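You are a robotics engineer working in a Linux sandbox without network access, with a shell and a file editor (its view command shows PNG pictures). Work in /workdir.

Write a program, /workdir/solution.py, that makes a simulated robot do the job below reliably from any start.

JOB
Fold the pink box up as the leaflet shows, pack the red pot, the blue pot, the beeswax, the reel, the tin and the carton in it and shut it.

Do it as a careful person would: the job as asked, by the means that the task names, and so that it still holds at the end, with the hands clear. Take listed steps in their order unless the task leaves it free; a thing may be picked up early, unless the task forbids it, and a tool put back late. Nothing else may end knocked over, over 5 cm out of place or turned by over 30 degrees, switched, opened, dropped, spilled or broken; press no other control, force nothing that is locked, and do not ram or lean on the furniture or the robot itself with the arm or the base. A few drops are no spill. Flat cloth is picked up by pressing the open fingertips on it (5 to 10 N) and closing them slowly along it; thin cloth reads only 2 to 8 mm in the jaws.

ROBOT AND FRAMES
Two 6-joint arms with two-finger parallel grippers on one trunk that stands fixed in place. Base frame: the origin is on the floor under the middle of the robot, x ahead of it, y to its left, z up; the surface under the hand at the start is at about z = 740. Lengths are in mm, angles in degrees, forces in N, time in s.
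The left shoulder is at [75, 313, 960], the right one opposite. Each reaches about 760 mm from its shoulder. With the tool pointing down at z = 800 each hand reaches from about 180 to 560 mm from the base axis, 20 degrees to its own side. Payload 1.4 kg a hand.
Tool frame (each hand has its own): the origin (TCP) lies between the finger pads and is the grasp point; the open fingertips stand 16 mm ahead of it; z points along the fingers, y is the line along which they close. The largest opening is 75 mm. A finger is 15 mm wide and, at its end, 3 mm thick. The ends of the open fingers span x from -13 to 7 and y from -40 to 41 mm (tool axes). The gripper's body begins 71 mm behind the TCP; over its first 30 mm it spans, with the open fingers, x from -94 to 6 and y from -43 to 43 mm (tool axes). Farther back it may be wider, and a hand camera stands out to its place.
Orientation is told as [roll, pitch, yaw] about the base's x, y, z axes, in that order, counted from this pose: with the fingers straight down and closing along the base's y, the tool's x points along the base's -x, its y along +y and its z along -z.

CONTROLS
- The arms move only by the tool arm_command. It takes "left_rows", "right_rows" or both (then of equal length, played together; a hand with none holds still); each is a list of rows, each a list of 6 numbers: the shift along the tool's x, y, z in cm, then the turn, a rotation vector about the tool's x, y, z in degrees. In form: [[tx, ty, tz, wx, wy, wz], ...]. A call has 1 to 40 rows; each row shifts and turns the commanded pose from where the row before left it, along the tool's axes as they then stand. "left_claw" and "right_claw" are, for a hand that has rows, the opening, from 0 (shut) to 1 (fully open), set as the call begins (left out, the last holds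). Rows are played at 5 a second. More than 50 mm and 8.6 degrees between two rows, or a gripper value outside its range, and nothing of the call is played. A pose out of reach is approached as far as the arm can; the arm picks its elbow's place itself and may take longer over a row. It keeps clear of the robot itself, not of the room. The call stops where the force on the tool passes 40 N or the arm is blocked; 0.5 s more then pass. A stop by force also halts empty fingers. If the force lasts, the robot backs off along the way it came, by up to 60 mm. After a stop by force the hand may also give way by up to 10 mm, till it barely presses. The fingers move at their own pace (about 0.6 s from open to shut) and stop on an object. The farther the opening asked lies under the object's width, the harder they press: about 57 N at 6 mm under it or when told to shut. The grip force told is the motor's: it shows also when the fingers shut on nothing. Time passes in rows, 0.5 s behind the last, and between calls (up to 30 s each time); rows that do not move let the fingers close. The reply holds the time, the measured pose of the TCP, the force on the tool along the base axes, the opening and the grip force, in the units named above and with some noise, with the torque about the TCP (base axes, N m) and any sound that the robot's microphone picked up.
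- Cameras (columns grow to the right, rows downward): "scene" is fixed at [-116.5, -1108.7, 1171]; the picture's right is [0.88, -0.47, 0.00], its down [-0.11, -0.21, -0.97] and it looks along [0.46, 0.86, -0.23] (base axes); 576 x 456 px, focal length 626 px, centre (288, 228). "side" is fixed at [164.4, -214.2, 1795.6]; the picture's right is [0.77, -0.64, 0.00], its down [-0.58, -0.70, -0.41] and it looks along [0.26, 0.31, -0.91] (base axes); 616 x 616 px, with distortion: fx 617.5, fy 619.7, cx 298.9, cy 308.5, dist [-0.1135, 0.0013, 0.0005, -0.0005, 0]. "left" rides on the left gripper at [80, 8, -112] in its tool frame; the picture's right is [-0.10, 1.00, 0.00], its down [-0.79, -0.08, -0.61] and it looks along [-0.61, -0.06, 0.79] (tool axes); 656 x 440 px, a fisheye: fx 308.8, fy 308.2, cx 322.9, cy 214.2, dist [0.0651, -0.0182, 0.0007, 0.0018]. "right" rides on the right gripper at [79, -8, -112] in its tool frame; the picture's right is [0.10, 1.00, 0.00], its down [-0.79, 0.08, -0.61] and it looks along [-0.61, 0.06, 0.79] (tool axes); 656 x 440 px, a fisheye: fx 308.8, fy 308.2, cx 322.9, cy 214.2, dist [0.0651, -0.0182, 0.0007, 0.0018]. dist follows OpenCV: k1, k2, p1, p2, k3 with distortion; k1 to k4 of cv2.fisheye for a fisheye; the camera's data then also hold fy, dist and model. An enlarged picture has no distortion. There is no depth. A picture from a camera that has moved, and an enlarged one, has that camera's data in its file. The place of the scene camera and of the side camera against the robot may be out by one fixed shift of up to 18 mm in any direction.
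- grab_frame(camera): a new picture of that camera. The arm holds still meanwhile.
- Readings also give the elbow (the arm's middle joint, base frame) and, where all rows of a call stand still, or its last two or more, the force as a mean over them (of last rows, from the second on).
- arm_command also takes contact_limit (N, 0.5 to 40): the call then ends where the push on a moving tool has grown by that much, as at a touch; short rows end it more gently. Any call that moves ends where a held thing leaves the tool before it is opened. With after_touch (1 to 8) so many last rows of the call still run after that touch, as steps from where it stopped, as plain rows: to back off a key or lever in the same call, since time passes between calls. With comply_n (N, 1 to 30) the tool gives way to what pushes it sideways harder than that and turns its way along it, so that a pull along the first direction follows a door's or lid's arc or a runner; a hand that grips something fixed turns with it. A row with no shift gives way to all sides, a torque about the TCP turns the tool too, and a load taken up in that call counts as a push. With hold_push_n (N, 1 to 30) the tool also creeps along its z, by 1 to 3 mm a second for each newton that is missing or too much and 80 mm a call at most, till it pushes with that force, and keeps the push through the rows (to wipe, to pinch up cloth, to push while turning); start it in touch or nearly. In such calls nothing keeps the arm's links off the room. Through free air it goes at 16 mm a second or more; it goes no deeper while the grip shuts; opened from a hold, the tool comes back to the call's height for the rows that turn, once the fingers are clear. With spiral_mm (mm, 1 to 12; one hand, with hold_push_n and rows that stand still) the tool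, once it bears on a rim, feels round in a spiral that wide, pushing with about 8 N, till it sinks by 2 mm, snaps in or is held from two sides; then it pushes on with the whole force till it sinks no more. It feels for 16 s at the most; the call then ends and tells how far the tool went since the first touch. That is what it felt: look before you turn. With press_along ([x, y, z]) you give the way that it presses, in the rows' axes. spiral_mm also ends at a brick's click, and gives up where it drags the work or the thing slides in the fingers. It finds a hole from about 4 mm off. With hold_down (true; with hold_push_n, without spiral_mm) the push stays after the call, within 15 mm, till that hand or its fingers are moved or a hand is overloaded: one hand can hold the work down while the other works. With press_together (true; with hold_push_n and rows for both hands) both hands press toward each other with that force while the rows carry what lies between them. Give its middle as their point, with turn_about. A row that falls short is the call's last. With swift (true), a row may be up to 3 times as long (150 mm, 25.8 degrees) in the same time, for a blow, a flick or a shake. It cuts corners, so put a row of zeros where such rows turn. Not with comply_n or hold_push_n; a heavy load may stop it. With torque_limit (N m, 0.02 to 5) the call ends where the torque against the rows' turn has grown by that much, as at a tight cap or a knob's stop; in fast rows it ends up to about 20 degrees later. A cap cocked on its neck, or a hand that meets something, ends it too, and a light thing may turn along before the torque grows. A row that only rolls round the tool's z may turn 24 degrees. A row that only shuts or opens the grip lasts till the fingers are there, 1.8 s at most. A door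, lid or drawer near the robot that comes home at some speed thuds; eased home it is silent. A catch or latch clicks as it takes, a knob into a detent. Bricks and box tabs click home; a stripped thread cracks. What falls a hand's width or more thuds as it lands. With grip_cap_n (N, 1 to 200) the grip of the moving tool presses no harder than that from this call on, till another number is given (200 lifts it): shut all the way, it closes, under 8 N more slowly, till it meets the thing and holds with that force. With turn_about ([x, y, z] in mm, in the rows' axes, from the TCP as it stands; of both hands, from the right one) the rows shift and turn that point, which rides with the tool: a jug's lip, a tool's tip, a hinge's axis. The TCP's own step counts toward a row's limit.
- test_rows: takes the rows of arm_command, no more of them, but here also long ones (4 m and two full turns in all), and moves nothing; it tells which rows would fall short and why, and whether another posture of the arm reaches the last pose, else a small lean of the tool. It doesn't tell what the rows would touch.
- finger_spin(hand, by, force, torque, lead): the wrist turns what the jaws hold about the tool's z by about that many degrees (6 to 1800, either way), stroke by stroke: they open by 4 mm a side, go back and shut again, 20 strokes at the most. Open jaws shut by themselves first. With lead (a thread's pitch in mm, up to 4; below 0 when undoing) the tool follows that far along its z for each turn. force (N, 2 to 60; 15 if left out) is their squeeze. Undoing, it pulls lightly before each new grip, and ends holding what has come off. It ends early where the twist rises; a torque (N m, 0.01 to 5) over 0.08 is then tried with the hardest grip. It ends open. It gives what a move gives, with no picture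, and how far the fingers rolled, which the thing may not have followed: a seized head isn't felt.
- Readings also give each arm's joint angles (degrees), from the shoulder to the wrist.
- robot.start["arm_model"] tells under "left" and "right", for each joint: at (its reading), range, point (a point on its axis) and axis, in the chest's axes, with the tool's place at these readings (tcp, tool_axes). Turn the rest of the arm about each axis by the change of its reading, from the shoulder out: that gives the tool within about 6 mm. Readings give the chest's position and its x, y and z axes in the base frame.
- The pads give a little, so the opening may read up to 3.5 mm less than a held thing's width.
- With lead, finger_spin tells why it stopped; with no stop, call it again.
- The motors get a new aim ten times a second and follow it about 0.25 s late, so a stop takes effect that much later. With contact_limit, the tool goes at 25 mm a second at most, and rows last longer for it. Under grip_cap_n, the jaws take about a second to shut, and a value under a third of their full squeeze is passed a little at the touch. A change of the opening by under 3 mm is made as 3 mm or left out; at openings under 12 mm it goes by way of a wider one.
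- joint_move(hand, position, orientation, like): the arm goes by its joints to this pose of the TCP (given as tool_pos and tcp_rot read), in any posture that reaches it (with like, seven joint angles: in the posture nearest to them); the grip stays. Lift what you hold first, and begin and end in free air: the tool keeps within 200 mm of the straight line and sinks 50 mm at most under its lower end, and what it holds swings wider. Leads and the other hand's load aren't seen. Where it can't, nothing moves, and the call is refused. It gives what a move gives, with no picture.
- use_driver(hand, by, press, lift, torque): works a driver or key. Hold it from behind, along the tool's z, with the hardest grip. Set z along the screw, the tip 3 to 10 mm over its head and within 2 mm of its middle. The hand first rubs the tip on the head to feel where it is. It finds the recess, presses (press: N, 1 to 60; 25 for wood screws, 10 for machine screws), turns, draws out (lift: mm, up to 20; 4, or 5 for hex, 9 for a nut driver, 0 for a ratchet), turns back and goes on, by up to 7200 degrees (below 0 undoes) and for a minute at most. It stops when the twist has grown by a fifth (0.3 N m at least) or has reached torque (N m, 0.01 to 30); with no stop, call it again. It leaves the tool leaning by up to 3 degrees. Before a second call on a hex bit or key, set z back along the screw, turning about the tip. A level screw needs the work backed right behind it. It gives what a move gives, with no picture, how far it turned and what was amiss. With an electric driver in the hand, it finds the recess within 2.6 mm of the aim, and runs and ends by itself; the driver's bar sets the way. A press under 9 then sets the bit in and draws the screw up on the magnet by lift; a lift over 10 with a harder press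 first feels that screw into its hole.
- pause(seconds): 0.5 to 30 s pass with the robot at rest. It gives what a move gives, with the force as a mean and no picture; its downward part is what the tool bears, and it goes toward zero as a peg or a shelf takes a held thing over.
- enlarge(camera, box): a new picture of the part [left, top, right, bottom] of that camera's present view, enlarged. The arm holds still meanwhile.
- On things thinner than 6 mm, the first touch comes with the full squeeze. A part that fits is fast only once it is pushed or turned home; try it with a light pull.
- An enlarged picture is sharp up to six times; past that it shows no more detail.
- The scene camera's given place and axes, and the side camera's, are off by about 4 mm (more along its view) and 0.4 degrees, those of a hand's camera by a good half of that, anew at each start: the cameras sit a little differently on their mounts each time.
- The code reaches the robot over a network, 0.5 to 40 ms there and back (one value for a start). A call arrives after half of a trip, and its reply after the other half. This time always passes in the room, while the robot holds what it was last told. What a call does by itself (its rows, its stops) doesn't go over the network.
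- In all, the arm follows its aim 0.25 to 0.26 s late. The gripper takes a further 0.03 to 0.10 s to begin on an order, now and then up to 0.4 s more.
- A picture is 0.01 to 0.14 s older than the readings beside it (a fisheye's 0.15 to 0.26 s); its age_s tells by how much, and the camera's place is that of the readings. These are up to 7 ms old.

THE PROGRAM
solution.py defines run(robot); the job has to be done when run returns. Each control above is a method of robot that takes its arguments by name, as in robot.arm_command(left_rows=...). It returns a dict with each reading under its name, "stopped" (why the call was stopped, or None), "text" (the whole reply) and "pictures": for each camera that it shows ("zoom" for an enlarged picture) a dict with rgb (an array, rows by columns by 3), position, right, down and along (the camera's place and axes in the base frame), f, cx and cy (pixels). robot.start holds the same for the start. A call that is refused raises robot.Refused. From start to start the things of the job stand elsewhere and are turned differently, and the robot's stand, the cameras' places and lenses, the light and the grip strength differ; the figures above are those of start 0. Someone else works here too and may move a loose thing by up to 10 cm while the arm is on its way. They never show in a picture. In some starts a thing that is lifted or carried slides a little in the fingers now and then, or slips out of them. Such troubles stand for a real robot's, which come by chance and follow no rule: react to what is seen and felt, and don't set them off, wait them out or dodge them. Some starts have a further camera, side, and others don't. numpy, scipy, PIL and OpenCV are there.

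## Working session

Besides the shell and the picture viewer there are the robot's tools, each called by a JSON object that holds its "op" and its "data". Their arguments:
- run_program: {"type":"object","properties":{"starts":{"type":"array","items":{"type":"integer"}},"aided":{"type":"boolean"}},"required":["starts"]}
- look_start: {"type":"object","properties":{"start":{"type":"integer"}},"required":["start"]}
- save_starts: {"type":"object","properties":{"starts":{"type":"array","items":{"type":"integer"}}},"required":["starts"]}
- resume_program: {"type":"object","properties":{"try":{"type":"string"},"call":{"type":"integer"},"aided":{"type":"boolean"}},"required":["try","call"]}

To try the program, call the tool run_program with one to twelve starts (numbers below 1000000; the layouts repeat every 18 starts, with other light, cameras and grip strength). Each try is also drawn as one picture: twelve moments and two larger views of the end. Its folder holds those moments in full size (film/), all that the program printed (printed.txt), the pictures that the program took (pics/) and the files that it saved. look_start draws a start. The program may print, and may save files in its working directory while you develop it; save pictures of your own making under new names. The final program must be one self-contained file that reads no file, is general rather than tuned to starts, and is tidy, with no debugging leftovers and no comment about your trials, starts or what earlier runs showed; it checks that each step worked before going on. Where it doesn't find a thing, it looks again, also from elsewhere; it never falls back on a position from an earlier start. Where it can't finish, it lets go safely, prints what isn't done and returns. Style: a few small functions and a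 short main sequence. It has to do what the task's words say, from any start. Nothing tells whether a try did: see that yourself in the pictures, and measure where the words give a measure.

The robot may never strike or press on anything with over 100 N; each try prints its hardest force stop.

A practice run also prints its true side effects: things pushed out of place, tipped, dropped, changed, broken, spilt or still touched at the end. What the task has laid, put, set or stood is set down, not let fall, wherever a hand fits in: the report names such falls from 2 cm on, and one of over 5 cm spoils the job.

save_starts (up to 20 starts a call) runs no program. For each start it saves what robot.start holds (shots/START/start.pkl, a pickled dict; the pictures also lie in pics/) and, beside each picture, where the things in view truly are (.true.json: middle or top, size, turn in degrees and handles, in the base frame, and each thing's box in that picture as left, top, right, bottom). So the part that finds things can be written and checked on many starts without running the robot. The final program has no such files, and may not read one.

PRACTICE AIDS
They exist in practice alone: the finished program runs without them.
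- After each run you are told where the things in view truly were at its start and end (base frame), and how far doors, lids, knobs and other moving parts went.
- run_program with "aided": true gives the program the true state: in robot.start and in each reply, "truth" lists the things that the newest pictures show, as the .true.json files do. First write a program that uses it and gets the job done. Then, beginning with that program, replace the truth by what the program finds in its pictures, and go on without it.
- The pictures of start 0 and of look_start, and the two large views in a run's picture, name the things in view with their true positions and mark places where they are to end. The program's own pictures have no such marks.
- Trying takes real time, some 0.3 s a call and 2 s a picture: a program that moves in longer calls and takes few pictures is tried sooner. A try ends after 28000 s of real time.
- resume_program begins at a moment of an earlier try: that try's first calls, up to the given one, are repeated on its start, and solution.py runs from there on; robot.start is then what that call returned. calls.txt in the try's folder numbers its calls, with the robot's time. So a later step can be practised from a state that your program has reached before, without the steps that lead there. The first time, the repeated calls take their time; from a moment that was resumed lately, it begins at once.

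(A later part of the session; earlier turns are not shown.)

{"op": "run_program", "data": {"starts": [18,20,21,22,25,26,29,30,31,32,33,35], "aided": true}}

```text
start 18: the program ran to its end; ended at 1243 s after 814 calls; force stops 0; side effects: none; picture: runs/089_start18/film.png
truly, at the start (base frame, mm): pink box middle [386.0, -23.0, 741.0], turned 5.0 degrees; red pot middle [537.0, 235.0, 751.0], turned -177.0 degrees; pink box inside top [386.0, -22.0, 743.0], turned 5.0 degrees; blue pot middle [512.0, 352.0, 751.0], turned 20.0 degrees; beeswax middle [591.0, -193.0, 749.0], turned 19.0 degrees; reel middle [608.0, 58.0, 750.0], turned 126.0 degrees; tin middle [535.0, 51.0, 749.0], turned -180.0 degrees; carton middle [607.0, -77.0, 750.0], turned 64.0 degrees; pink box left side middle [286.0, -32.0, 741.0], turned to -0.0 degrees (shut 90.0, open 0.0); pink box left front ear middle [295.0, -139.0, 741.0], turned to -0.0 degrees (shut 90.0, open 0.0); pink box front wall middle [395.0, -129.0, 741.0], turned to -0.0 degrees (shut 90.0, open 0.0); pink box wall top middle [398.0, -156.0, 741.0], turned to -0.0 degrees (shut 90.0, open 0.0); pink box left lid wing middle [278.0, 177.0, 741.0], turned to 0.0 degrees (shut 90.0, open 0.0); pink box left back ear middle [277.0, 73.0, 741.0], turned to 0.0 degrees (shut 90.0, open 0.0); pink box inner wall middle [400.0, -183.0, 741.0], turned to 0.0 degrees (shut 90.0, open 0.0); pink box lid middle [368.0, 182.0, 741.0], turned to 0.0 degrees (shut 90.0, open 0.0)
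truly, at the end (base frame, mm): pink box middle [390.0, -41.0, 742.0], turned -3.0 degrees; red pot middle [388.0, -175.0, 751.0], turned 134.0 degrees; pink box inside top [390.0, -39.0, 743.0], turned -3.0 degrees; blue pot middle [318.0, -175.0, 751.0], turned -48.0 degrees; beeswax middle [591.0, -193.0, 749.0], turned 19.0 degrees; reel middle [608.0, 58.0, 750.0], turned 126.0 degrees; tin middle [523.0, -318.0, 749.0], turned 141.0 degrees; carton middle [607.0, -77.0, 750.0], turned 64.0 degrees; pink box wall top middle [385.0, -120.0, 790.0], turned to 90.1 degrees (shut 90.0, open 0.0); pink box right front ear middle [433.0, -122.0, 766.0], turned to 89.6 degrees (shut 90.0, open 0.0); pink box front wall middle [385.0, -123.0, 766.0], turned to 89.4 degrees (shut 90.0, open 0.0); pink box inner wall middle [385.0, -116.0, 766.0], turned to 89.1 degrees (shut 90.0, open 0.0); pink box right lid wing middle [472.0, 164.0, 760.0], turned to 92.3 degrees (shut 90.0, open 0.0); pink box left lid wing middle [331.0, 172.0, 760.0], turned to 96.0 degrees (shut 90.0, open 0.0); pink box left front ear middle [338.0, -117.0, 766.0], turned to 89.6 degrees (shut 90.0, open 0.0); pink box lid flap middle [406.0, 252.0, 757.0], turned to 54.8 degrees (shut 90.0, open 0.0)
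truly, parts that move: pink box left side turns from 90 (shut) to 0 (open) degrees: -0 at the start, -0 to 156.5 on the way, 89.2 at the end; pink box left front ear turns from 90 (shut) to 0 (open) degrees: -0 at the start, -60 to 172.1 on the way, 89.6 at the end; pink box front wall turns from 90 (shut) to 0 (open) degrees: -0 at the start, -0.3 to 90.6 on the way, 89.4 at the end; pink box wall top turns from 90 (shut) to 0 (open) degrees: -0 at the start, -0 to 97.4 on the way, 90.1 at the end; pink box left lid wing turns from 90 (shut) to 0 (open) degrees: 0 at the start, 0 to 172 on the way, 96 at the end; pink box left back ear turns from 90 (shut) to 0 (open) degrees: 0 at the start, -59.9 to 172.1 on the way, 91.5 at the end; pink box inner wall turns from 90 (shut) to 0 (open) degrees: 0 at the start, 0 to 105.7 on the way, 89.1 at the end; pink box lid turns from 90 (shut) to 0 (open) degrees: 0 at the start, -0.3 to 3.8 on the way, 0 at the end

start 20: the program ran to its end; ended at 1322 s after 719 calls; force stops 0; side effects: none; picture: runs/089_start20/film.png
truly, at the start (base frame, mm): pink box middle [446.0, -51.0, 741.0], turned -13.0 degrees; red pot middle [702.0, 137.0, 751.0], turned 158.0 degrees; pink box inside top [446.0, -49.0, 743.0], turned -13.0 degrees; blue pot middle [625.0, -87.0, 751.0], turned 131.0 degrees; beeswax middle [581.0, -231.0, 749.0], turned 137.0 degrees; reel middle [727.0, -65.0, 750.0], turned 64.0 degrees; tin middle [650.0, -266.0, 749.0], turned -176.0 degrees; carton middle [575.0, -318.0, 750.0], turned 4.0 degrees; pink box inner wall middle [409.0, -207.0, 741.0], turned to 0.0 degrees (shut 90.0, open 0.0); pink box left back ear middle [372.0, 74.0, 741.0], turned to 0.0 degrees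 (shut 90.0, open 0.0); pink box wall top middle [416.0, -180.0, 741.0], turned to -0.0 degrees (shut 90.0, open 0.0); pink box left front ear middle [323.0, -133.0, 741.0], turned to -0.0 degrees (shut 90.0, open 0.0); pink box front wall middle [422.0, -154.0, 741.0], turned to -0.0 degrees (shut 90.0, open 0.0); pink box left lid wing middle [405.0, 174.0, 741.0], turned to 0.0 degrees (shut 90.0, open 0.0); pink box left side middle [348.0, -28.0, 741.0], turned to -0.0 degrees (shut 90.0, open 0.0); pink box back wall middle [470.0, 52.0, 741.0], turned to -0.0 degrees (shut 90.0, open 0.0)
truly, at the end (base frame, mm): pink box middle [380.0, -33.0, 741.0], turned -1.0 degrees; red pot middle [412.0, 19.0, 754.0], turned 154.0 degrees; pink box inside top [380.0, -32.0, 743.0], turned -1.0 degrees; blue pot middle [352.0, 21.0, 754.0], turned -161.0 degrees; beeswax middle [349.0, -20.0, 752.0], turned -141.0 degrees; reel middle [406.0, -24.0, 753.0], turned 133.0 degrees; tin middle [416.0, -67.0, 752.0], turned -89.0 degrees; carton middle [355.0, -59.0, 753.0], turned 179.0 degrees; pink box lid middle [380.0, -26.0, 787.0], turned to 94.1 degrees (shut 90.0, open 0.0); pink box left lid wing middle [309.0, -27.0, 769.0], turned to 91.4 degrees (shut 90.0, open 0.0); pink box left side middle [303.0, -32.0, 766.0], turned to 89.6 degrees (shut 90.0, open 0.0); pink box wall top middle [379.0, -112.0, 790.0], turned to 84.4 degrees (shut 90.0, open 0.0); pink box left back ear middle [332.0, 46.0, 766.0], turned to 90.2 degrees (shut 90.0, open 0.0); pink box back wall middle [382.0, 49.0, 766.0], turned to 87.5 degrees (shut 90.0, open 0.0); pink box left front ear middle [331.0, -111.0, 766.0], turned to 89.6 degrees (shut 90.0, open 0.0); pink box lid flap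 middle [379.0, -103.0, 765.0], turned to 85.6 degrees (shut 90.0, open 0.0)
truly, parts that move: pink box inner wall turns from 90 (shut) to 0 (open) degrees: 0 at the start, 0 to 112.2 on the way, 94.7 at the end; pink box left back ear turns from 90 (shut) to 0 (open) degrees: 0 at the start, -73.3 to 172.1 on the way, 90.2 at the end; pink box wall top turns from 90 (shut) to 0 (open) degrees: -0 at the start, -1 to 97.3 on the way, 84.4 at the end; pink box left front ear turns from 90 (shut) to 0 (open) degrees: -0 at the start, -73.4 to 172.1 on the way, 89.6 at the end; pink box front wall turns from 90 (shut) to 0 (open) degrees: -0 at the start, -0.3 to 90.6 on the way, 89.4 at the end; pink box left lid wing turns from 90 (shut) to 0 (open) degrees: 0 at the start, 0 to 172 on the way, 91.4 at the end; pink box left side turns from 90 (shut) to 0 (open) degrees: -0 at the start, -0 to 160.2 on the way, 89.6 at the end; pink box back wall turns from 90 (shut) to 0 (open) degrees: -0 at the start, -0.5 to 90.6 on the way, 87.5 at the end

start 21: the program ran to its end; ended at 1383 s after 760 calls; force stops 0; side effects: none; picture: runs/089_start21/film.png
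truly, at the start (base frame, mm): pink box middle [401.0, 26.0, 741.0], turned 29.0 degrees; red pot middle [600.0, 360.0, 751.0], turned -87.0 degrees; pink box inside top [400.0, 27.0, 743.0], turned 29.0 degrees; blue pot middle [676.0, 117.0, 751.0], turned 113.0 degrees; beeswax middle [611.0, -129.0, 749.0], turned -129.0 degrees; reel middle [589.0, 82.0, 750.0], turned 80.0 degrees; tin middle [605.0, 296.0, 749.0], turned 70.0 degrees; carton middle [639.0, -10.0, 750.0], turned -139.0 degrees; pink box left front ear middle [364.0, -117.0, 741.0], turned to -0.0 degrees (shut 90.0, open 0.0); pink box left side middle [312.0, -23.0, 741.0], turned to -0.0 degrees (shut 90.0, open 0.0); pink box front wall middle [451.0, -67.0, 741.0], turned to -0.0 degrees (shut 90.0, open 0.0); pink box wall top middle [465.0, -91.0, 741.0], turned to -0.0 degrees (shut 90.0, open 0.0); pink box inner wall middle [478.0, -115.0, 741.0], turned to 0.0 degrees (shut 90.0, open 0.0); pink box left back ear middle [262.0, 69.0, 741.0], turned to 0.0 degrees (shut 90.0, open 0.0); pink box back wall middle [350.0, 118.0, 741.0], turned to -0.0 degrees (shut 90.0, open 0.0); pink box right front ear middle [540.0, -20.0, 741.0], turned to -0.0 degrees (shut 90.0, open 0.0)
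truly, at the end (base frame, mm): pink box middle [395.0, -43.0, 741.0], turned 5.0 degrees; red pot middle [422.0, 11.0, 754.0], turned -77.0 degrees; pink box inside top [395.0, -41.0, 743.0], turned 5.0 degrees; blue pot middle [362.0, 5.0, 754.0], turned 131.0 degrees; beeswax middle [365.0, -37.0, 752.0], turned -51.0 degrees; reel middle [420.0, -35.0, 753.0], turned -142.0 degrees; tin middle [436.0, -74.0, 752.0], turned 108.0 degrees; carton middle [374.0, -82.0, 753.0], turned 7.0 degrees; pink box lid middle [395.0, -36.0, 786.0], turned to 94.8 degrees (shut 90.0, open 0.0); pink box left lid wing middle [324.0, -44.0, 768.0], turned to 93.3 degrees (shut 90.0, open 0.0); pink box left side middle [319.0, -49.0, 766.0], turned to 89.9 degrees (shut 90.0, open 0.0); pink box wall top middle [402.0, -121.0, 790.0], turned to 85.7 degrees (shut 90.0, open 0.0); pink box left back ear middle [339.0, 31.0, 766.0], turned to 89.9 degrees (shut 90.0, open 0.0); pink box left front ear middle [355.0, -125.0, 766.0], turned to 89.6 degrees (shut 90.0, open 0.0); pink box back wall middle [388.0, 39.0, 766.0], turned to 87.6 degrees (shut 90.0, open 0.0); pink box inner wall middle [401.0, -117.0, 766.0], turned to 93.4 degrees (shut 90.0, open 0.0)
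truly, parts that move: pink box left front ear turns from 90 (shut) to 0 (open) degrees: -0 at the start, -77.8 to 172.1 on the way, 89.6 at the end; pink box left side turns from 90 (shut) to 0 (open) degrees: -0 at the start, -0 to 160.9 on the way, 89.9 at the end; pink box front wall turns from 90 (shut) to 0 (open) degrees: -0 at the start, -0.4 to 90.6 on the way, 89.4 at the end; pink box wall top turns from 90 (shut) to 0 (open) degrees: -0 at the start, -0.9 to 97.3 on the way, 85.7 at the end; pink box inner wall turns from 90 (shut) to 0 (open) degrees: 0 at the start, 0 to 110.9 on the way, 93.4 at the end; pink box left back ear turns from 90 (shut) to 0 (open) degrees: 0 at the start, -77.7 to 172.1 on the way, 89.9 at the end; pink box back wall turns from 90 (shut) to 0 (open) degrees: -0 at the start, -0.8 to 90.6 on the way, 87.6 at the end; pink box right front ear turns from 90 (shut) to 0 (open) degrees: -0 at the start, -37.6 to 172.1 on the way, 89.6 at the end

start 22: the program ran to its end; ended at 1215 s after 662 calls; force stops 1, the hardest at 40 N; side effects: none; picture: runs/089_start22/film.png
truly, at the start (base frame, mm): pink box middle [369.0, -75.0, 741.0], turned -10.0 degrees; red pot middle [560.0, 60.0, 751.0], turned -143.0 degrees; pink box inside top [369.0, -74.0, 743.0], turned -10.0 degrees; blue pot middle [561.0, -37.0, 751.0], turned -4.0 degrees; beeswax middle [541.0, -313.0, 749.0], turned 22.0 degrees; reel middle [577.0, 238.0, 750.0], turned 22.0 degrees; tin middle [576.0, -145.0, 749.0], turned -73.0 degrees; carton middle [666.0, -89.0, 750.0], turned -138.0 degrees; pink box wall top middle [346.0, -207.0, 741.0], turned to -0.0 degrees (shut 90.0, open 0.0); pink box inner wall middle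 [341.0, -233.0, 741.0], turned to 0.0 degrees (shut 90.0, open 0.0); pink box front wall middle [351.0, -180.0, 741.0], turned to -0.0 degrees (shut 90.0, open 0.0); pink box left front ear middle [251.0, -164.0, 741.0], turned to -0.0 degrees (shut 90.0, open 0.0); pink box right front ear middle [450.0, -199.0, 741.0], turned to -0.0 degrees (shut 90.0, open 0.0); pink box left side middle [270.0, -58.0, 741.0], turned to -0.0 degrees (shut 90.0, open 0.0); pink box right side middle [468.0, -93.0, 741.0], turned to -0.0 degrees (shut 90.0, open 0.0); purple t-shirt middle [447.0, 519.0, 765.0], its own corners (two of the hem, then the upper outer ends) [[380.0, 517.0, 742.0], [446.0, 494.0, 767.0], [424.0, 599.0, 741.0], [426.0, 441.0, 741.0]], the middle of its top edge [517.0, 591.0, 741.0], 20% lying open
truly, at the end (base frame, mm): pink box middle [376.0, -40.0, 741.0], turned -2.0 degrees; red pot middle [413.0, 10.0, 754.0], turned -106.0 degrees; pink box inside top [376.0, -39.0, 743.0], turned -2.0 degrees; blue pot middle [351.0, 11.0, 754.0], turned 56.0 degrees; beeswax middle [350.0, -29.0, 752.0], turned 117.0 degrees; reel middle [407.0, -35.0, 753.0], turned 2.0 degrees; tin middle [415.0, -81.0, 752.0], turned -1.0 degrees; carton middle [354.0, -69.0, 753.0], turned 177.0 degrees; pink box lid middle [377.0, -34.0, 786.0], turned to 94.5 degrees (shut 90.0, open 0.0); pink box left lid wing middle [305.0, -34.0, 768.0], turned to 92.2 degrees (shut 90.0, open 0.0); pink box left side middle [300.0, -38.0, 766.0], turned to 89.6 degrees (shut 90.0, open 0.0); pink box wall top middle [374.0, -119.0, 790.0], turned to 85.6 degrees (shut 90.0, open 0.0); pink box left back ear middle [329.0, 39.0, 766.0], turned to 90.1 degrees (shut 90.0, open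 0.0); pink box left front ear middle [327.0, -117.0, 766.0], turned to 89.6 degrees (shut 90.0, open 0.0); pink box back wall middle [379.0, 42.0, 766.0], turned to 88.0 degrees (shut 90.0, open 0.0); pink box inner wall middle [374.0, -115.0, 766.0], turned to 93.5 degrees (shut 90.0, open 0.0)
truly, parts that move: pink box wall top turns from 90 (shut) to 0 (open) degrees: -0 at the start, -0.4 to 97.2 on the way, 85.6 at the end; pink box inner wall turns from 90 (shut) to 0 (open) degrees: 0 at the start, 0 to 110 on the way, 93.5 at the end; pink box front wall turns from 90 (shut) to 0 (open) degrees: -0 at the start, -0.3 to 90.6 on the way, 89.4 at the end; pink box left front ear turns from 90 (shut) to 0 (open) degrees: -0 at the start, -76 to 172.1 on the way, 89.6 at the end; pink box right front ear turns from 90 (shut) to 0 (open) degrees: -0 at the start, -37.7 to 172.1 on the way, 89.6 at the end; pink box left side turns from 90 (shut) to 0 (open) degrees: -0 at the start, -0 to 160.6 on the way, 89.6 at the end; pink box right side turns from 90 (shut) to 0 (open) degrees: -0 at the start, -0 to 149.1 on the way, 89 at the end; pink box left lid wing turns from 90 (shut) to 0 (open) degrees: 0 at the start, 0 to 172 on the way, 92.2 at the end

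start 25: the program ran to its end; ended at 1331 s after 718 calls; force stops 0; side effects: none; picture: runs/089_start25/film.png
truly, at the start (base frame, mm): pink box middle [412.0, -73.0, 741.0], turned 14.0 degrees; red pot middle [551.0, 137.0, 751.0], turned 111.0 degrees; pink box inside top [412.0, -72.0, 743.0], turned 14.0 degrees; blue pot middle [646.0, 150.0, 751.0], turned 173.0 degrees; beeswax middle [608.0, -199.0, 749.0], turned 101.0 degrees; reel middle [554.0, 213.0, 750.0], turned -159.0 degrees; tin middle [645.0, -263.0, 749.0], turned -57.0 degrees; carton middle [617.0, -20.0, 750.0], turned -153.0 degrees; pink box lid middle [363.0, 127.0, 741.0], turned to 0.0 degrees (shut 90.0, open 0.0); pink box lid flap middle [341.0, 220.0, 741.0], turned to 0.0 degrees (shut 90.0, open 0.0); pink box right lid wing middle [451.0, 152.0, 741.0], turned to 0.0 degrees (shut 90.0, open 0.0); pink box left lid wing middle [275.0, 109.0, 741.0], turned to 0.0 degrees (shut 90.0, open 0.0); pink box back wall middle [387.0, 30.0, 741.0], turned to -0.0 degrees (shut 90.0, open 0.0); teal peg bar middle [436.0, -628.0, 753.0], turned -87.0 degrees; pink box right back ear middle [485.0, 53.0, 741.0], turned to 0.0 degrees (shut 90.0, open 0.0); pink box left back ear middle [290.0, 5.0, 741.0], turned to 0.0 degrees (shut 90.0, open 0.0)
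truly, at the end (base frame, mm): pink box middle [401.0, -36.0, 741.0], turned 1.0 degrees; red pot middle [431.0, 18.0, 754.0], turned 146.0 degrees; pink box inside top [401.0, -35.0, 743.0], turned 1.0 degrees; blue pot middle [370.0, 17.0, 754.0], turned -146.0 degrees; beeswax middle [369.0, -24.0, 752.0], turned -180.0 degrees; reel middle [425.0, -27.0, 753.0], turned -101.0 degrees; tin middle [438.0, -70.0, 752.0], turned 30.0 degrees; carton middle [378.0, -65.0, 753.0], turned 1.0 degrees; pink box lid middle [401.0, -30.0, 786.0], turned to 94.1 degrees (shut 90.0, open 0.0); pink box left lid wing middle [330.0, -33.0, 768.0], turned to 92.3 degrees (shut 90.0, open 0.0); pink box left side middle [325.0, -37.0, 766.0], turned to 89.6 degrees (shut 90.0, open 0.0); pink box wall top middle [402.0, -115.0, 790.0], turned to 85.6 degrees (shut 90.0, open 0.0); pink box left back ear middle [350.0, 42.0, 766.0], turned to 89.5 degrees (shut 90.0, open 0.0); pink box left front ear middle [355.0, -115.0, 766.0], turned to 89.6 degrees (shut 90.0, open 0.0); pink box inner wall middle [402.0, -111.0, 766.0], turned to 94.4 degrees (shut 90.0, open 0.0); pink box back wall middle [400.0, 46.0, 766.0], turned to 88.3 degrees (shut 90.0, open 0.0)
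truly, parts that move: pink box lid turns from 90 (shut) to 0 (open) degrees: 0 at the start, -0.6 to 94.2 on the way, 94.1 at the end; pink box lid flap turns from 90 (shut) to 0 (open) degrees: 0 at the start, 0 to 113.7 on the way, 84.7 at the end; pink box right lid wing turns from 90 (shut) to 0 (open) degrees: 0 at the start, 0 to 172 on the way, 94.5 at the end; pink box left lid wing turns from 90 (shut) to 0 (open) degrees: 0 at the start, 0 to 172 on the way, 92.3 at the end; pink box back wall turns from 90 (shut) to 0 (open) degrees: -0 at the start, -0.3 to 90.6 on the way, 88.3 at the end; pink box right back ear turns from 90 (shut) to 0 (open) degrees: 0 at the start, -33 to 172.1 on the way, 90.8 at the end; pink box left back ear turns from 90 (shut) to 0 (open) degrees: 0 at the start, -75.8 to 172.1 on the way, 89.5 at the end; pink box left front ear turns from 90 (shut) to 0 (open) degrees: -0 at the start, -75.8 to 172.1 on the way, 89.6 at the end

start 26: the program ran to its end; ended at 1374 s after 770 calls; force stops 1, the hardest at 40 N; side effects: none; picture: runs/089_start26/film.png
truly, at the start (base frame, mm): pink box middle [324.0, 175.0, 741.0], turned 8.0 degrees; red pot middle [560.0, 324.0, 751.0], turned 172.0 degrees; pink box inside top [324.0, 177.0, 743.0], turned 8.0 degrees; blue pot middle [518.0, -55.0, 751.0], turned -170.0 degrees; beeswax middle [541.0, -195.0, 749.0], turned 87.0 degrees; reel middle [422.0, -47.0, 750.0], turned 11.0 degrees; tin middle [593.0, 135.0, 749.0], turned 139.0 degrees; carton middle [611.0, -126.0, 750.0], turned 103.0 degrees; pink box lid flap middle [283.0, 475.0, 741.0], turned to 0.0 degrees (shut 90.0, open 0.0); teal peg bar middle [386.0, -528.0, 753.0],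 turned -87.0 degrees; pink box lid middle [296.0, 380.0, 741.0], turned to 0.0 degrees (shut 90.0, open 0.0); pink box left lid wing middle [206.0, 371.0, 741.0], turned to 0.0 degrees (shut 90.0, open 0.0); pink peg bar middle [436.0, -532.0, 753.0], turned 88.0 degrees; pink box right lid wing middle [385.0, 395.0, 741.0], turned to 0.0 degrees (shut 90.0, open 0.0); pink peg bar middle [486.0, -528.0, 753.0], turned -89.0 degrees; purple t-shirt middle [397.0, 669.0, 765.0], its own corners (two of the hem, then the upper outer ends) [[330.0, 667.0, 742.0], [396.0, 644.0, 767.0], [374.0, 749.0, 741.0], [376.0, 591.0, 741.0]], the middle of its top edge [467.0, 741.0, 741.0], 20% lying open
truly, at the end (base frame, mm): pink box middle [382.0, -35.0, 741.0], turned 0.0 degrees; red pot middle [414.0, 17.0, 754.0], turned -175.0 degrees; pink box inside top [382.0, -33.0, 743.0], turned 0.0 degrees; blue pot middle [353.0, 15.0, 754.0], turned -108.0 degrees; beeswax middle [353.0, -25.0, 752.0], turned 178.0 degrees; reel middle [411.0, -29.0, 753.0], turned 64.0 degrees; tin middle [417.0, -72.0, 752.0], turned 114.0 degrees; carton middle [361.0, -67.0, 753.0], turned -180.0 degrees; pink box lid middle [382.0, -28.0, 786.0], turned to 94.4 degrees (shut 90.0, open 0.0); pink box left lid wing middle [310.0, -30.0, 768.0], turned to 92.2 degrees (shut 90.0, open 0.0); pink box left side middle [305.0, -34.0, 766.0], turned to 89.6 degrees (shut 90.0, open 0.0); pink box wall top middle [381.0, -113.0, 790.0], turned to 86.0 degrees (shut 90.0, open 0.0); pink box left back ear middle [333.0, 44.0, 766.0], turned to 90.2 degrees (shut 90.0, open 0.0); pink box left front ear middle [334.0, -113.0, 766.0], turned to 89.6 degrees (shut 90.0, open 0.0); pink box inner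 wall middle [381.0, -110.0, 766.0], turned to 93.1 degrees (shut 90.0, open 0.0); pink box lid flap middle [381.0, -105.0, 763.0], turned to 85.4 degrees (shut 90.0, open 0.0)
truly, parts that move: pink box lid flap turns from 90 (shut) to 0 (open) degrees: 0 at the start, 0 to 116.4 on the way, 85.4 at the end; pink box lid turns from 90 (shut) to 0 (open) degrees: 0 at the start, -0.4 to 94.4 on the way, 94.4 at the end; pink box left lid wing turns from 90 (shut) to 0 (open) degrees: 0 at the start, 0 to 172 on the way, 92.2 at the end; pink box right lid wing turns from 90 (shut) to 0 (open) degrees: 0 at the start, 0 to 172 on the way, 92.8 at the end; pink box back wall turns from 90 (shut) to 0 (open) degrees: -0 at the start, -0.9 to 90.7 on the way, 90.7 at the end; pink box inner wall turns from 90 (shut) to 0 (open) degrees: 0 at the start, 0 to 110 on the way, 93.1 at the end; pink box wall top turns from 90 (shut) to 0 (open) degrees: -0 at the start, -0.7 to 97.4 on the way, 86 at the end; pink box left front ear turns from 90 (shut) to 0 (open) degrees: -0 at the start, -59.7 to 172.1 on the way, 89.6 at the end

start 29: the program ran to its end; ended at 1195 s after 683 calls; force stops 0; side effects: none; picture: runs/089_start29/film.png
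truly, at the start (base frame, mm): pink box middle [307.0, 42.0, 741.0], turned -12.0 degrees; red pot middle [547.0, 51.0, 751.0], turned -177.0 degrees; pink box inside top [308.0, 43.0, 743.0], turned -12.0 degrees; blue pot middle [491.0, -21.0, 751.0], turned -96.0 degrees; beeswax middle [432.0, -231.0, 749.0], turned -154.0 degrees; reel middle [560.0, -120.0, 750.0], turned 85.0 degrees; tin middle [303.0, -294.0, 749.0], turned 46.0 degrees; carton middle [479.0, -148.0, 750.0], turned 46.0 degrees; pink box left side middle [209.0, 63.0, 741.0], turned to -0.0 degrees (shut 90.0, open 0.0); pink box inner wall middle [273.0, -115.0, 741.0], turned to 0.0 degrees (shut 90.0, open 0.0); pink box right front ear middle [382.0, -85.0, 741.0], turned to -0.0 degrees (shut 90.0, open 0.0); pink box back wall middle [330.0, 145.0, 741.0], turned to -0.0 degrees (shut 90.0, open 0.0); pink box front wall middle [285.0, -62.0, 741.0], turned to -0.0 degrees (shut 90.0, open 0.0); pink box left back ear middle [232.0, 166.0, 741.0], turned to 0.0 degrees (shut 90.0, open 0.0); pink box left front ear middle [186.0, -42.0, 741.0], turned to -0.0 degrees (shut 90.0, open 0.0); pink box wall top middle [279.0, -88.0, 741.0], turned to -0.0 degrees (shut 90.0, open 0.0)
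truly, at the end (base frame, mm): pink box middle [382.0, -32.0, 742.0], turned -1.0 degrees; red pot middle [395.0, -166.0, 751.0], turned 154.0 degrees; pink box inside top [382.0, -30.0, 743.0], turned -1.0 degrees; blue pot middle [525.0, -218.0, 751.0], turned -119.0 degrees; beeswax middle [521.0, -301.0, 749.0], turned -148.0 degrees; reel middle [572.0, -133.0, 750.0], turned 84.0 degrees; tin middle [303.0, -294.0, 749.0], turned 46.0 degrees; carton middle [454.0, -206.0, 750.0], turned 12.0 degrees; pink box wall top middle [381.0, -111.0, 790.0], turned to 90.4 degrees (shut 90.0, open 0.0); pink box right lid wing middle [457.0, 176.0, 760.0], turned to 93.1 degrees (shut 90.0, open 0.0); pink box right front ear middle [428.0, -111.0, 766.0], turned to 89.6 degrees (shut 90.0, open 0.0); pink box front wall middle [381.0, -114.0, 766.0], turned to 89.4 degrees (shut 90.0, open 0.0); pink box inner wall middle [381.0, -107.0, 766.0], turned to 88.8 degrees (shut 90.0, open 0.0); pink box lid flap middle [387.0, 262.0, 757.0], turned to 52.7 degrees (shut 90.0, open 0.0); pink box lid middle [386.0, 174.0, 741.0], turned to 0.1 degrees (shut 90.0, open 0.0); pink box left lid wing middle [315.0, 179.0, 760.0], turned to 93.3 degrees (shut 90.0, open 0.0)
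truly, parts that move: pink box left side turns from 90 (shut) to 0 (open) degrees: -0 at the start, -0 to 155.6 on the way, 89.7 at the end; pink box inner wall turns from 90 (shut) to 0 (open) degrees: 0 at the start, 0 to 109.1 on the way, 88.8 at the end; pink box right front ear turns from 90 (shut) to 0 (open) degrees: -0 at the start, -37.7 to 172.1 on the way, 89.6 at the end; pink box back wall turns from 90 (shut) to 0 (open) degrees: -0 at the start, -0.4 to 2 on the way, -0.1 at the end; pink box front wall turns from 90 (shut) to 0 (open) degrees: -0 at the start, -0.3 to 90.6 on the way, 89.4 at the end; pink box left back ear turns from 90 (shut) to 0 (open) degrees: 0 at the start, -56.8 to 172.1 on the way, 91.1 at the end; pink box left front ear turns from 90 (shut) to 0 (open) degrees: -0 at the start, -56.9 to 172.1 on the way, 89.6 at the end; pink box wall top turns from 90 (shut) to 0 (open) degrees: -0 at the start, -0.7 to 97.2 on the way, 90.4 at the end

start 30: the program ran to its end; ended at 1279 s after 709 calls; force stops 0; side effects: none; picture: runs/089_start30/film.png
truly, at the start (base frame, mm): pink box middle [285.0, -112.0, 741.0], turned -23.0 degrees; red pot middle [505.0, 179.0, 751.0], turned 114.0 degrees; pink box inside top [286.0, -110.0, 743.0], turned -23.0 degrees; blue pot middle [501.0, -157.0, 751.0], turned 128.0 degrees; beeswax middle [439.0, -246.0, 749.0], turned -161.0 degrees; reel middle [536.0, -9.0, 750.0], turned 95.0 degrees; tin middle [536.0, -76.0, 749.0], turned -42.0 degrees; carton middle [546.0, -291.0, 750.0], turned -161.0 degrees; pink box left back ear middle [234.0, 25.0, 741.0], turned to 0.0 degrees (shut 90.0, open 0.0); pink box left lid wing middle [284.0, 116.0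, 741.0], turned to 0.0 degrees (shut 90.0, open 0.0); pink box back wall middle [327.0, -14.0, 741.0], turned to -0.0 degrees (shut 90.0, open 0.0); pink box lid middle [366.0, 78.0, 741.0], turned to 0.0 degrees (shut 90.0, open 0.0); pink box right front ear middle [335.0, -250.0, 741.0], turned to -0.0 degrees (shut 90.0, open 0.0); pink box left side middle [193.0, -72.0, 741.0], turned to -0.0 degrees (shut 90.0, open 0.0); pink box front wall middle [244.0, -209.0, 741.0], turned to -0.0 degrees (shut 90.0, open 0.0); pink box wall top middle [233.0, -234.0, 741.0], turned to -0.0 degrees (shut 90.0, open 0.0)
truly, at the end (base frame, mm): pink box middle [392.0, -40.0, 741.0], turned 0.0 degrees; red pot middle [424.0, 14.0, 754.0], turned 150.0 degrees; pink box inside top [392.0, -38.0, 743.0], turned 0.0 degrees; blue pot middle [365.0, 11.0, 754.0], turned -160.0 degrees; beeswax middle [363.0, -26.0, 752.0], turned -75.0 degrees; reel middle [417.0, -32.0, 753.0], turned 153.0 degrees; tin middle [430.0, -74.0, 752.0], turned 25.0 degrees; carton middle [366.0, -66.0, 753.0], turned 0.0 degrees; pink box lid middle [392.0, -33.0, 786.0], turned to 94.4 degrees (shut 90.0, open 0.0); pink box left lid wing middle [321.0, -35.0, 768.0], turned to 92.7 degrees (shut 90.0, open 0.0); pink box left side middle [316.0, -39.0, 766.0], turned to 89.6 degrees (shut 90.0, open 0.0); pink box wall top middle [392.0, -118.0, 790.0], turned to 87.0 degrees (shut 90.0, open 0.0); pink box left back ear middle [343.0, 39.0, 766.0], turned to 90.3 degrees (shut 90.0, open 0.0); pink box left front ear middle [345.0, -118.0, 766.0], turned to 89.6 degrees (shut 90.0, open 0.0); pink box back wall middle [392.0, 43.0, 766.0], turned to 88.0 degrees (shut 90.0, open 0.0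); pink box inner wall middle [392.0, -114.0, 766.0], turned to 92.1 degrees (shut 90.0, open 0.0)
truly, parts that move: pink box left back ear turns from 90 (shut) to 0 (open) degrees: 0 at the start, -72.3 to 172.1 on the way, 90.3 at the end; pink box left lid wing turns from 90 (shut) to 0 (open) degrees: 0 at the start, 0 to 172 on the way, 92.7 at the end; pink box back wall turns from 90 (shut) to 0 (open) degrees: -0 at the start, -0.3 to 90.6 on the way, 88 at the end; pink box lid turns from 90 (shut) to 0 (open) degrees: 0 at the start, -0.3 to 94.4 on the way, 94.4 at the end; pink box right front ear turns from 90 (shut) to 0 (open) degrees: -0 at the start, -34.8 to 172.1 on the way, 89.6 at the end; pink box left side turns from 90 (shut) to 0 (open) degrees: -0 at the start, -0 to 160 on the way, 89.6 at the end; pink box front wall turns from 90 (shut) to 0 (open) degrees: -0 at the start, -0.3 to 90.6 on the way, 89.4 at the end; pink box wall top turns from 90 (shut) to 0 (open) degrees: -0 at the start, -0 to 97.7 on the way, 87 at the end

start 31: the program ran to its end; ended at 1154 s after 659 calls; force stops 0; side effects: none; picture: runs/089_start31/film.png
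truly, at the start (base frame, mm): pink box middle [424.0, -62.0, 741.0], turned 14.0 degrees; red pot middle [666.0, 247.0, 751.0], turned 114.0 degrees; pink box inside top [424.0, -61.0, 743.0], turned 14.0 degrees; blue pot middle [684.0, -33.0, 751.0], turned -118.0 degrees; beeswax middle [643.0, -243.0, 749.0], turned -15.0 degrees; reel middle [586.0, 102.0, 750.0], turned -136.0 degrees; tin middle [755.0, -243.0, 749.0], turned -14.0 degrees; carton middle [690.0, -113.0, 750.0], turned -94.0 degrees; pink box left front ear middle [353.0, -191.0, 741.0], turned to -0.0 degrees (shut 90.0, open 0.0); pink box left side middle [327.0, -86.0, 741.0], turned to -0.0 degrees (shut 90.0, open 0.0); pink box front wall middle [450.0, -165.0, 741.0], turned to -0.0 degrees (shut 90.0, open 0.0); pink box wall top middle [456.0, -191.0, 741.0], turned to -0.0 degrees (shut 90.0, open 0.0); pink box inner wall middle [463.0, -218.0, 741.0], turned to 0.0 degrees (shut 90.0, open 0.0); pink box left back ear middle [301.0, 16.0, 741.0], turned to 0.0 degrees (shut 90.0, open 0.0); pink box lid flap middle [351.0, 231.0, 741.0], turned to 0.0 degrees (shut 90.0, open 0.0); purple t-shirt middle [497.0, 619.0, 765.0], its own corners (two of the hem, then the upper outer ends) [[430.0, 617.0, 742.0], [496.0, 594.0, 767.0], [474.0, 699.0, 741.0], [476.0, 541.0, 741.0]], the middle of its top edge [567.0, 691.0, 741.0], 20% lying open
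truly, at the end (base frame, mm): pink box middle [332.0, -52.0, 741.0], turned -16.0 degrees; red pot middle [375.0, -179.0, 751.0], turned 25.0 degrees; pink box inside top [333.0, -50.0, 743.0], turned -16.0 degrees; blue pot middle [460.0, -366.0, 751.0], turned -149.0 degrees; beeswax middle [615.0, -248.0, 749.0], turned -13.0 degrees; reel middle [446.0, -171.0, 750.0], turned 149.0 degrees; tin middle [710.0, -255.0, 757.0], turned -70.0 degrees; carton middle [716.0, -109.0, 750.0], turned -133.0 degrees; pink box wall top middle [311.0, -128.0, 790.0], turned to 89.7 degrees (shut 90.0, open 0.0); pink box right front ear middle [357.0, -140.0, 766.0], turned to 89.6 degrees (shut 90.0, open 0.0); pink box right lid wing middle [457.0, 131.0, 760.0], turned to 95.1 degrees (shut 90.0, open 0.0); pink box lid flap middle [411.0, 230.0, 758.0], turned to 58.6 degrees (shut 90.0, open 0.0); pink box left lid wing middle [320.0, 169.0, 760.0], turned to 92.8 degrees (shut 90.0, open 0.0); pink box front wall middle [310.0, -131.0, 766.0], turned to 89.4 degrees (shut 90.0, open 0.0); pink box inner wall middle [312.0, -124.0, 766.0], turned to 89.4 degrees (shut 90.0, open 0.0); pink box right side middle [406.0, -73.0, 766.0], turned to 89.3 degrees (shut 90.0, open 0.0)
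truly, parts that move: pink box left front ear turns from 90 (shut) to 0 (open) degrees: -0 at the start, -77.2 to 172.1 on the way, 89.6 at the end; pink box left side turns from 90 (shut) to 0 (open) degrees: -0 at the start, -0 to 160.8 on the way, 89.8 at the end; pink box front wall turns from 90 (shut) to 0 (open) degrees: -0 at the start, -0.2 to 90.6 on the way, 89.4 at the end; pink box wall top turns from 90 (shut) to 0 (open) degrees: -0 at the start, -0.1 to 97.4 on the way, 89.7 at the end; pink box inner wall turns from 90 (shut) to 0 (open) degrees: 0 at the start, 0 to 110.9 on the way, 89.4 at the end; pink box left back ear turns from 90 (shut) to 0 (open) degrees: 0 at the start, -77.1 to 172.1 on the way, 91.2 at the end; pink box lid flap turns from 90 (shut) to 0 (open) degrees: 0 at the start, 0 to 118.3 on the way, 58.6 at the end; pink box left lid wing turns from 90 (shut) to 0 (open) degrees: 0 at the start, 0 to 172 on the way, 92.8 at the end

start 32: the program ran to its end; ended at 1261 s after 686 calls; force stops 0; side effects: none; picture: runs/089_start32/film.png
truly, at the start (base frame, mm): pink box middle [288.0, -92.0, 741.0], turned 17.0 degrees; red pot middle [436.0, 96.0, 751.0], turned 14.0 degrees; pink box inside top [287.0, -91.0, 743.0], turned 17.0 degrees; blue pot middle [499.0, -81.0, 751.0], turned -133.0 degrees; beeswax middle [481.0, -156.0, 749.0], turned 38.0 degrees; reel middle [466.0, 20.0, 750.0], turned -159.0 degrees; tin middle [560.0, 40.0, 749.0], turned 65.0 degrees; carton middle [500.0, -267.0, 750.0], turned 54.0 degrees; pink box front wall middle [318.0, -194.0, 741.0], turned to -0.0 degrees (shut 90.0, open 0.0); pink box wall top middle [326.0, -220.0, 741.0], turned to -0.0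 degrees (shut 90.0, open 0.0); pink box right front ear middle [415.0, -167.0, 741.0], turned to -0.0 degrees (shut 90.0, open 0.0); pink box inner wall middle [334.0, -246.0, 741.0], turned to 0.0 degrees (shut 90.0, open 0.0); pink box right side middle [384.0, -64.0, 741.0], turned to -0.0 degrees (shut 90.0, open 0.0); purple t-shirt middle [347.0, 519.0, 765.0], its own corners (two of the hem, then the upper outer ends) [[280.0, 517.0, 742.0], [346.0, 494.0, 767.0], [324.0, 599.0, 741.0], [326.0, 441.0, 741.0]], the middle of its top edge [417.0, 591.0, 741.0], 20% lying open; pink box left front ear middle [222.0, -224.0, 741.0], turned to -0.0 degrees (shut 90.0, open 0.0); pink box left side middle [191.0, -121.0, 741.0], turned to -0.0 degrees (shut 90.0, open 0.0)
truly, at the end (base frame, mm): pink box middle [395.0, -38.0, 741.0], turned 3.0 degrees; red pot middle [425.0, 14.0, 754.0], turned 60.0 degrees; pink box inside top [395.0, -36.0, 743.0], turned 3.0 degrees; blue pot middle [365.0, 11.0, 754.0], turned -14.0 degrees; beeswax middle [364.0, -28.0, 752.0], turned 119.0 degrees; reel middle [421.0, -29.0, 753.0], turned -104.0 degrees; tin middle [433.0, -69.0, 752.0], turned 107.0 degrees; carton middle [373.0, -73.0, 753.0], turned -178.0 degrees; pink box lid middle [395.0, -31.0, 786.0], turned to 94.6 degrees (shut 90.0, open 0.0); pink box left lid wing middle [324.0, -37.0, 768.0], turned to 92.1 degrees (shut 90.0, open 0.0); pink box left side middle [318.0, -42.0, 766.0], turned to 89.7 degrees (shut 90.0, open 0.0); pink box wall top middle [399.0, -116.0, 790.0], turned to 87.2 degrees (shut 90.0, open 0.0); purple t-shirt middle [347.0, 519.0, 765.0], its own corners (two of the hem, then the upper outer ends) [[280.0, 517.0, 742.0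], [346.0, 494.0, 767.0], [324.0, 599.0, 741.0], [326.0, 441.0, 741.0]], the middle of its top edge [417.0, 591.0, 741.0], 20% lying open; pink box left back ear middle [342.0, 38.0, 766.0], turned to 90.1 degrees (shut 90.0, open 0.0); pink box left front ear middle [351.0, -119.0, 766.0], turned to 89.6 degrees (shut 90.0, open 0.0); pink box inner wall middle [399.0, -113.0, 766.0], turned to 92.7 degrees (shut 90.0, open 0.0)
truly, parts that move: pink box front wall turns from 90 (shut) to 0 (open) degrees: -0 at the start, -0.3 to 90.6 on the way, 89.4 at the end; pink box wall top turns from 90 (shut) to 0 (open) degrees: -0 at the start, -0.7 to 97.3 on the way, 87.2 at the end; pink box right front ear turns from 90 (shut) to 0 (open) degrees: -0 at the start, -39.2 to 172.1 on the way, 89.6 at the end; pink box inner wall turns from 90 (shut) to 0 (open) degrees: 0 at the start, 0 to 111.3 on the way, 92.7 at the end; pink box right side turns from 90 (shut) to 0 (open) degrees: -0 at the start, -0 to 149.5 on the way, 89.2 at the end; pink box left front ear turns from 90 (shut) to 0 (open) degrees: -0 at the start, -78.2 to 172.1 on the way, 89.6 at the end; pink box left side turns from 90 (shut) to 0 (open) degrees: -0 at the start, -0 to 161.1 on the way, 89.7 at the end; pink box right lid wing turns from 90 (shut) to 0 (open) degrees: 0 at the start, 0 to 172 on the way, 94.5 at the end

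start 33: the program ran to its end; ended at 1448 s after 813 calls; force stops 0; side effects: none; picture: runs/089_start33/film.png
truly, at the start (base frame, mm): pink box middle [404.0, 57.0, 741.0], turned 10.0 degrees; red pot middle [595.0, -12.0, 751.0], turned 144.0 degrees; pink box inside top [404.0, 58.0, 743.0], turned 10.0 degrees; blue pot middle [632.0, 244.0, 751.0], turned -16.0 degrees; beeswax middle [653.0, -191.0, 749.0], turned 149.0 degrees; reel middle [719.0, 375.0, 750.0], turned -98.0 degrees; tin middle [609.0, -107.0, 749.0], turned 29.0 degrees; carton middle [610.0, 83.0, 750.0], turned 93.0 degrees; pink box lid flap middle [350.0, 354.0, 741.0], turned to 0.0 degrees (shut 90.0, open 0.0); teal peg bar middle [436.0, -528.0, 753.0], turned -87.0 degrees; pink box left lid wing middle [278.0, 246.0, 741.0], turned to 0.0 degrees (shut 90.0, open 0.0); pink peg bar middle [486.0, -532.0, 753.0], turned 88.0 degrees; pink box lid middle [367.0, 259.0, 741.0], turned to 0.0 degrees (shut 90.0, open 0.0); purple t-shirt middle [447.0, 669.0, 765.0], its own corners (two of the hem, then the upper outer ends) [[380.0, 667.0, 742.0], [446.0, 644.0, 767.0], [424.0, 749.0, 741.0], [426.0, 591.0, 741.0]], the middle of its top edge [517.0, 741.0, 741.0], 20% lying open; pink peg bar middle [536.0, -528.0, 753.0], turned -89.0 degrees; pink box right lid wing middle [456.0, 279.0, 741.0], turned to 0.0 degrees (shut 90.0, open 0.0)
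truly, at the end (base frame, mm): pink box middle [400.0, -25.0, 741.0], turned -2.0 degrees; red pot middle [435.0, 28.0, 754.0], turned -156.0 degrees; pink box inside top [400.0, -23.0, 743.0], turned -2.0 degrees; blue pot middle [375.0, 30.0, 754.0], turned -38.0 degrees; beeswax middle [372.0, -10.0, 752.0], turned -125.0 degrees; reel middle [428.0, -18.0, 753.0], turned -80.0 degrees; tin middle [437.0, -62.0, 752.0], turned 97.0 degrees; carton middle [376.0, -52.0, 753.0], turned 175.0 degrees; pink box lid middle [400.0, -18.0, 786.0], turned to 94.4 degrees (shut 90.0, open 0.0); pink box left lid wing middle [330.0, -18.0, 768.0], turned to 94.6 degrees (shut 90.0, open 0.0); pink box left side middle [323.0, -22.0, 766.0], turned to 89.6 degrees (shut 90.0, open 0.0); pink box wall top middle [397.0, -103.0, 790.0], turned to 85.9 degrees (shut 90.0, open 0.0); pink box left back ear middle [353.0, 55.0, 766.0], turned to 90.2 degrees (shut 90.0, open 0.0); pink box left front ear middle [349.0, -101.0, 766.0], turned to 89.6 degrees (shut 90.0, open 0.0); pink box back wall middle [403.0, 58.0, 766.0], turned to 88.0 degrees (shut 90.0, open 0.0); pink box inner wall middle [397.0, -100.0, 766.0], turned to 93.2 degrees (shut 90.0, open 0.0)
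truly, parts that move: pink box lid flap turns from 90 (shut) to 0 (open) degrees: 0 at the start, 0 to 117.4 on the way, 85.4 at the end; pink box left lid wing turns from 90 (shut) to 0 (open) degrees: 0 at the start, 0 to 172 on the way, 94.6 at the end; pink box lid turns from 90 (shut) to 0 (open) degrees: 0 at the start, -0.3 to 94.4 on the way, 94.4 at the end; pink box right lid wing turns from 90 (shut) to 0 (open) degrees: 0 at the start, 0 to 172 on the way, 92.4 at the end; pink box left front ear turns from 90 (shut) to 0 (open) degrees: -0 at the start, -71.2 to 172.1 on the way, 89.6 at the end; pink box left back ear turns from 90 (shut) to 0 (open) degrees: 0 at the start, -71.1 to 172.1 on the way, 90.2 at the end; pink box back wall turns from 90 (shut) to 0 (open) degrees: -0 at the start, -0.2 to 90.5 on the way, 88 at the end; pink box left side turns from 90 (shut) to 0 (open) degrees: -0 at the start, -0 to 159.9 on the way, 89.6 at the end

start 35: the program ran to its end; ended at 1279 s after 717 calls; force stops 1, the hardest at 40 N; side effects: none; picture: runs/089_start35/film.png
truly, at the start (base frame, mm): pink box middle [349.0, -269.0, 741.0], turned 24.0 degrees; red pot middle [406.0, 26.0, 751.0], turned -104.0 degrees; pink box inside top [348.0, -267.0, 743.0], turned 24.0 degrees; blue pot middle [499.0, -97.0, 751.0], turned 158.0 degrees; beeswax middle [435.0, -55.0, 749.0], turned 82.0 degrees; reel middle [482.0, 64.0, 750.0], turned -45.0 degrees; tin middle [568.0, -268.0, 749.0], turned -70.0 degrees; carton middle [557.0, -331.0, 750.0], turned 164.0 degrees; pink box left side middle [257.0, -309.0, 741.0], turned to -0.0 degrees (shut 90.0, open 0.0); pink box left back ear middle [215.0, -213.0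, 741.0], turned to 0.0 degrees (shut 90.0, open 0.0); pink box back wall middle [306.0, -172.0, 741.0], turned to -0.0 degrees (shut 90.0, open 0.0); purple t-shirt middle [347.0, 519.0, 765.0], its own corners (two of the hem, then the upper outer ends) [[280.0, 517.0, 742.0], [346.0, 494.0, 767.0], [324.0, 599.0, 741.0], [326.0, 441.0, 741.0]], the middle of its top edge [417.0, 591.0, 741.0], 20% lying open; pink box front wall middle [391.0, -366.0, 741.0], turned to -0.0 degrees (shut 90.0, open 0.0); pink box left front ear middle [300.0, -408.0, 741.0], turned to -0.0 degrees (shut 90.0, open 0.0); pink box right side middle [441.0, -228.0, 741.0], turned to -0.0 degrees (shut 90.0, open 0.0); pink box wall top middle [402.0, -391.0, 741.0], turned to -0.0 degrees (shut 90.0, open 0.0)
truly, at the end (base frame, mm): pink box middle [388.0, -31.0, 741.0], turned 0.0 degrees; red pot middle [421.0, 17.0, 754.0], turned -57.0 degrees; pink box inside top [388.0, -29.0, 743.0], turned 0.0 degrees; blue pot middle [361.0, 18.0, 754.0], turned -146.0 degrees; beeswax middle [357.0, -22.0, 752.0], turned 120.0 degrees; reel middle [414.0, -28.0, 753.0], turned 4.0 degrees; tin middle [426.0, -69.0, 752.0], turned 17.0 degrees; carton middle [366.0, -60.0, 753.0], turned -178.0 degrees; pink box lid middle [388.0, -24.0, 786.0], turned to 94.9 degrees (shut 90.0, open 0.0); purple t-shirt middle [347.0, 519.0, 765.0], its own corners (two of the hem, then the upper outer ends) [[280.0, 517.0, 742.0], [346.0, 494.0, 767.0], [324.0, 599.0, 741.0], [326.0, 441.0, 741.0]], the middle of its top edge [417.0, 591.0, 741.0], 20% lying open; pink box left lid wing middle [317.0, -27.0, 768.0], turned to 94.9 degrees (shut 90.0, open 0.0); pink box wall top middle [388.0, -110.0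, 790.0], turned to 85.8 degrees (shut 90.0, open 0.0); pink box left side middle [311.0, -32.0, 766.0], turned to 89.7 degrees (shut 90.0, open 0.0); pink box left back ear middle [337.0, 47.0, 766.0], turned to 89.4 degrees (shut 90.0, open 0.0); pink box left front ear middle [341.0, -110.0, 766.0], turned to 89.6 degrees (shut 90.0, open 0.0); pink box inner wall middle [388.0, -106.0, 766.0], turned to 93.4 degrees (shut 90.0, open 0.0)
truly, parts that move: pink box left side turns from 90 (shut) to 0 (open) degrees: -0 at the start, -0 to 160.7 on the way, 89.7 at the end; pink box left back ear turns from 90 (shut) to 0 (open) degrees: 0 at the start, -76.1 to 172.1 on the way, 89.4 at the end; pink box back wall turns from 90 (shut) to 0 (open) degrees: -0 at the start, -0.6 to 90.6 on the way, 87.8 at the end; pink box front wall turns from 90 (shut) to 0 (open) degrees: -0 at the start, -0.2 to 90.6 on the way, 89.4 at the end; pink box left front ear turns from 90 (shut) to 0 (open) degrees: -0 at the start, -76.1 to 172.1 on the way, 89.6 at the end; pink box right side turns from 90 (shut) to 0 (open) degrees: -0 at the start, -0 to 148.8 on the way, 89.1 at the end; pink box wall top turns from 90 (shut) to 0 (open) degrees: -0 at the start, -0.3 to 97.3 on the way, 85.8 at the end; pink box right lid wing turns from 90 (shut) to 0 (open) degrees: 0 at the start, 0 to 172 on the way, 94.5 at the end
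```

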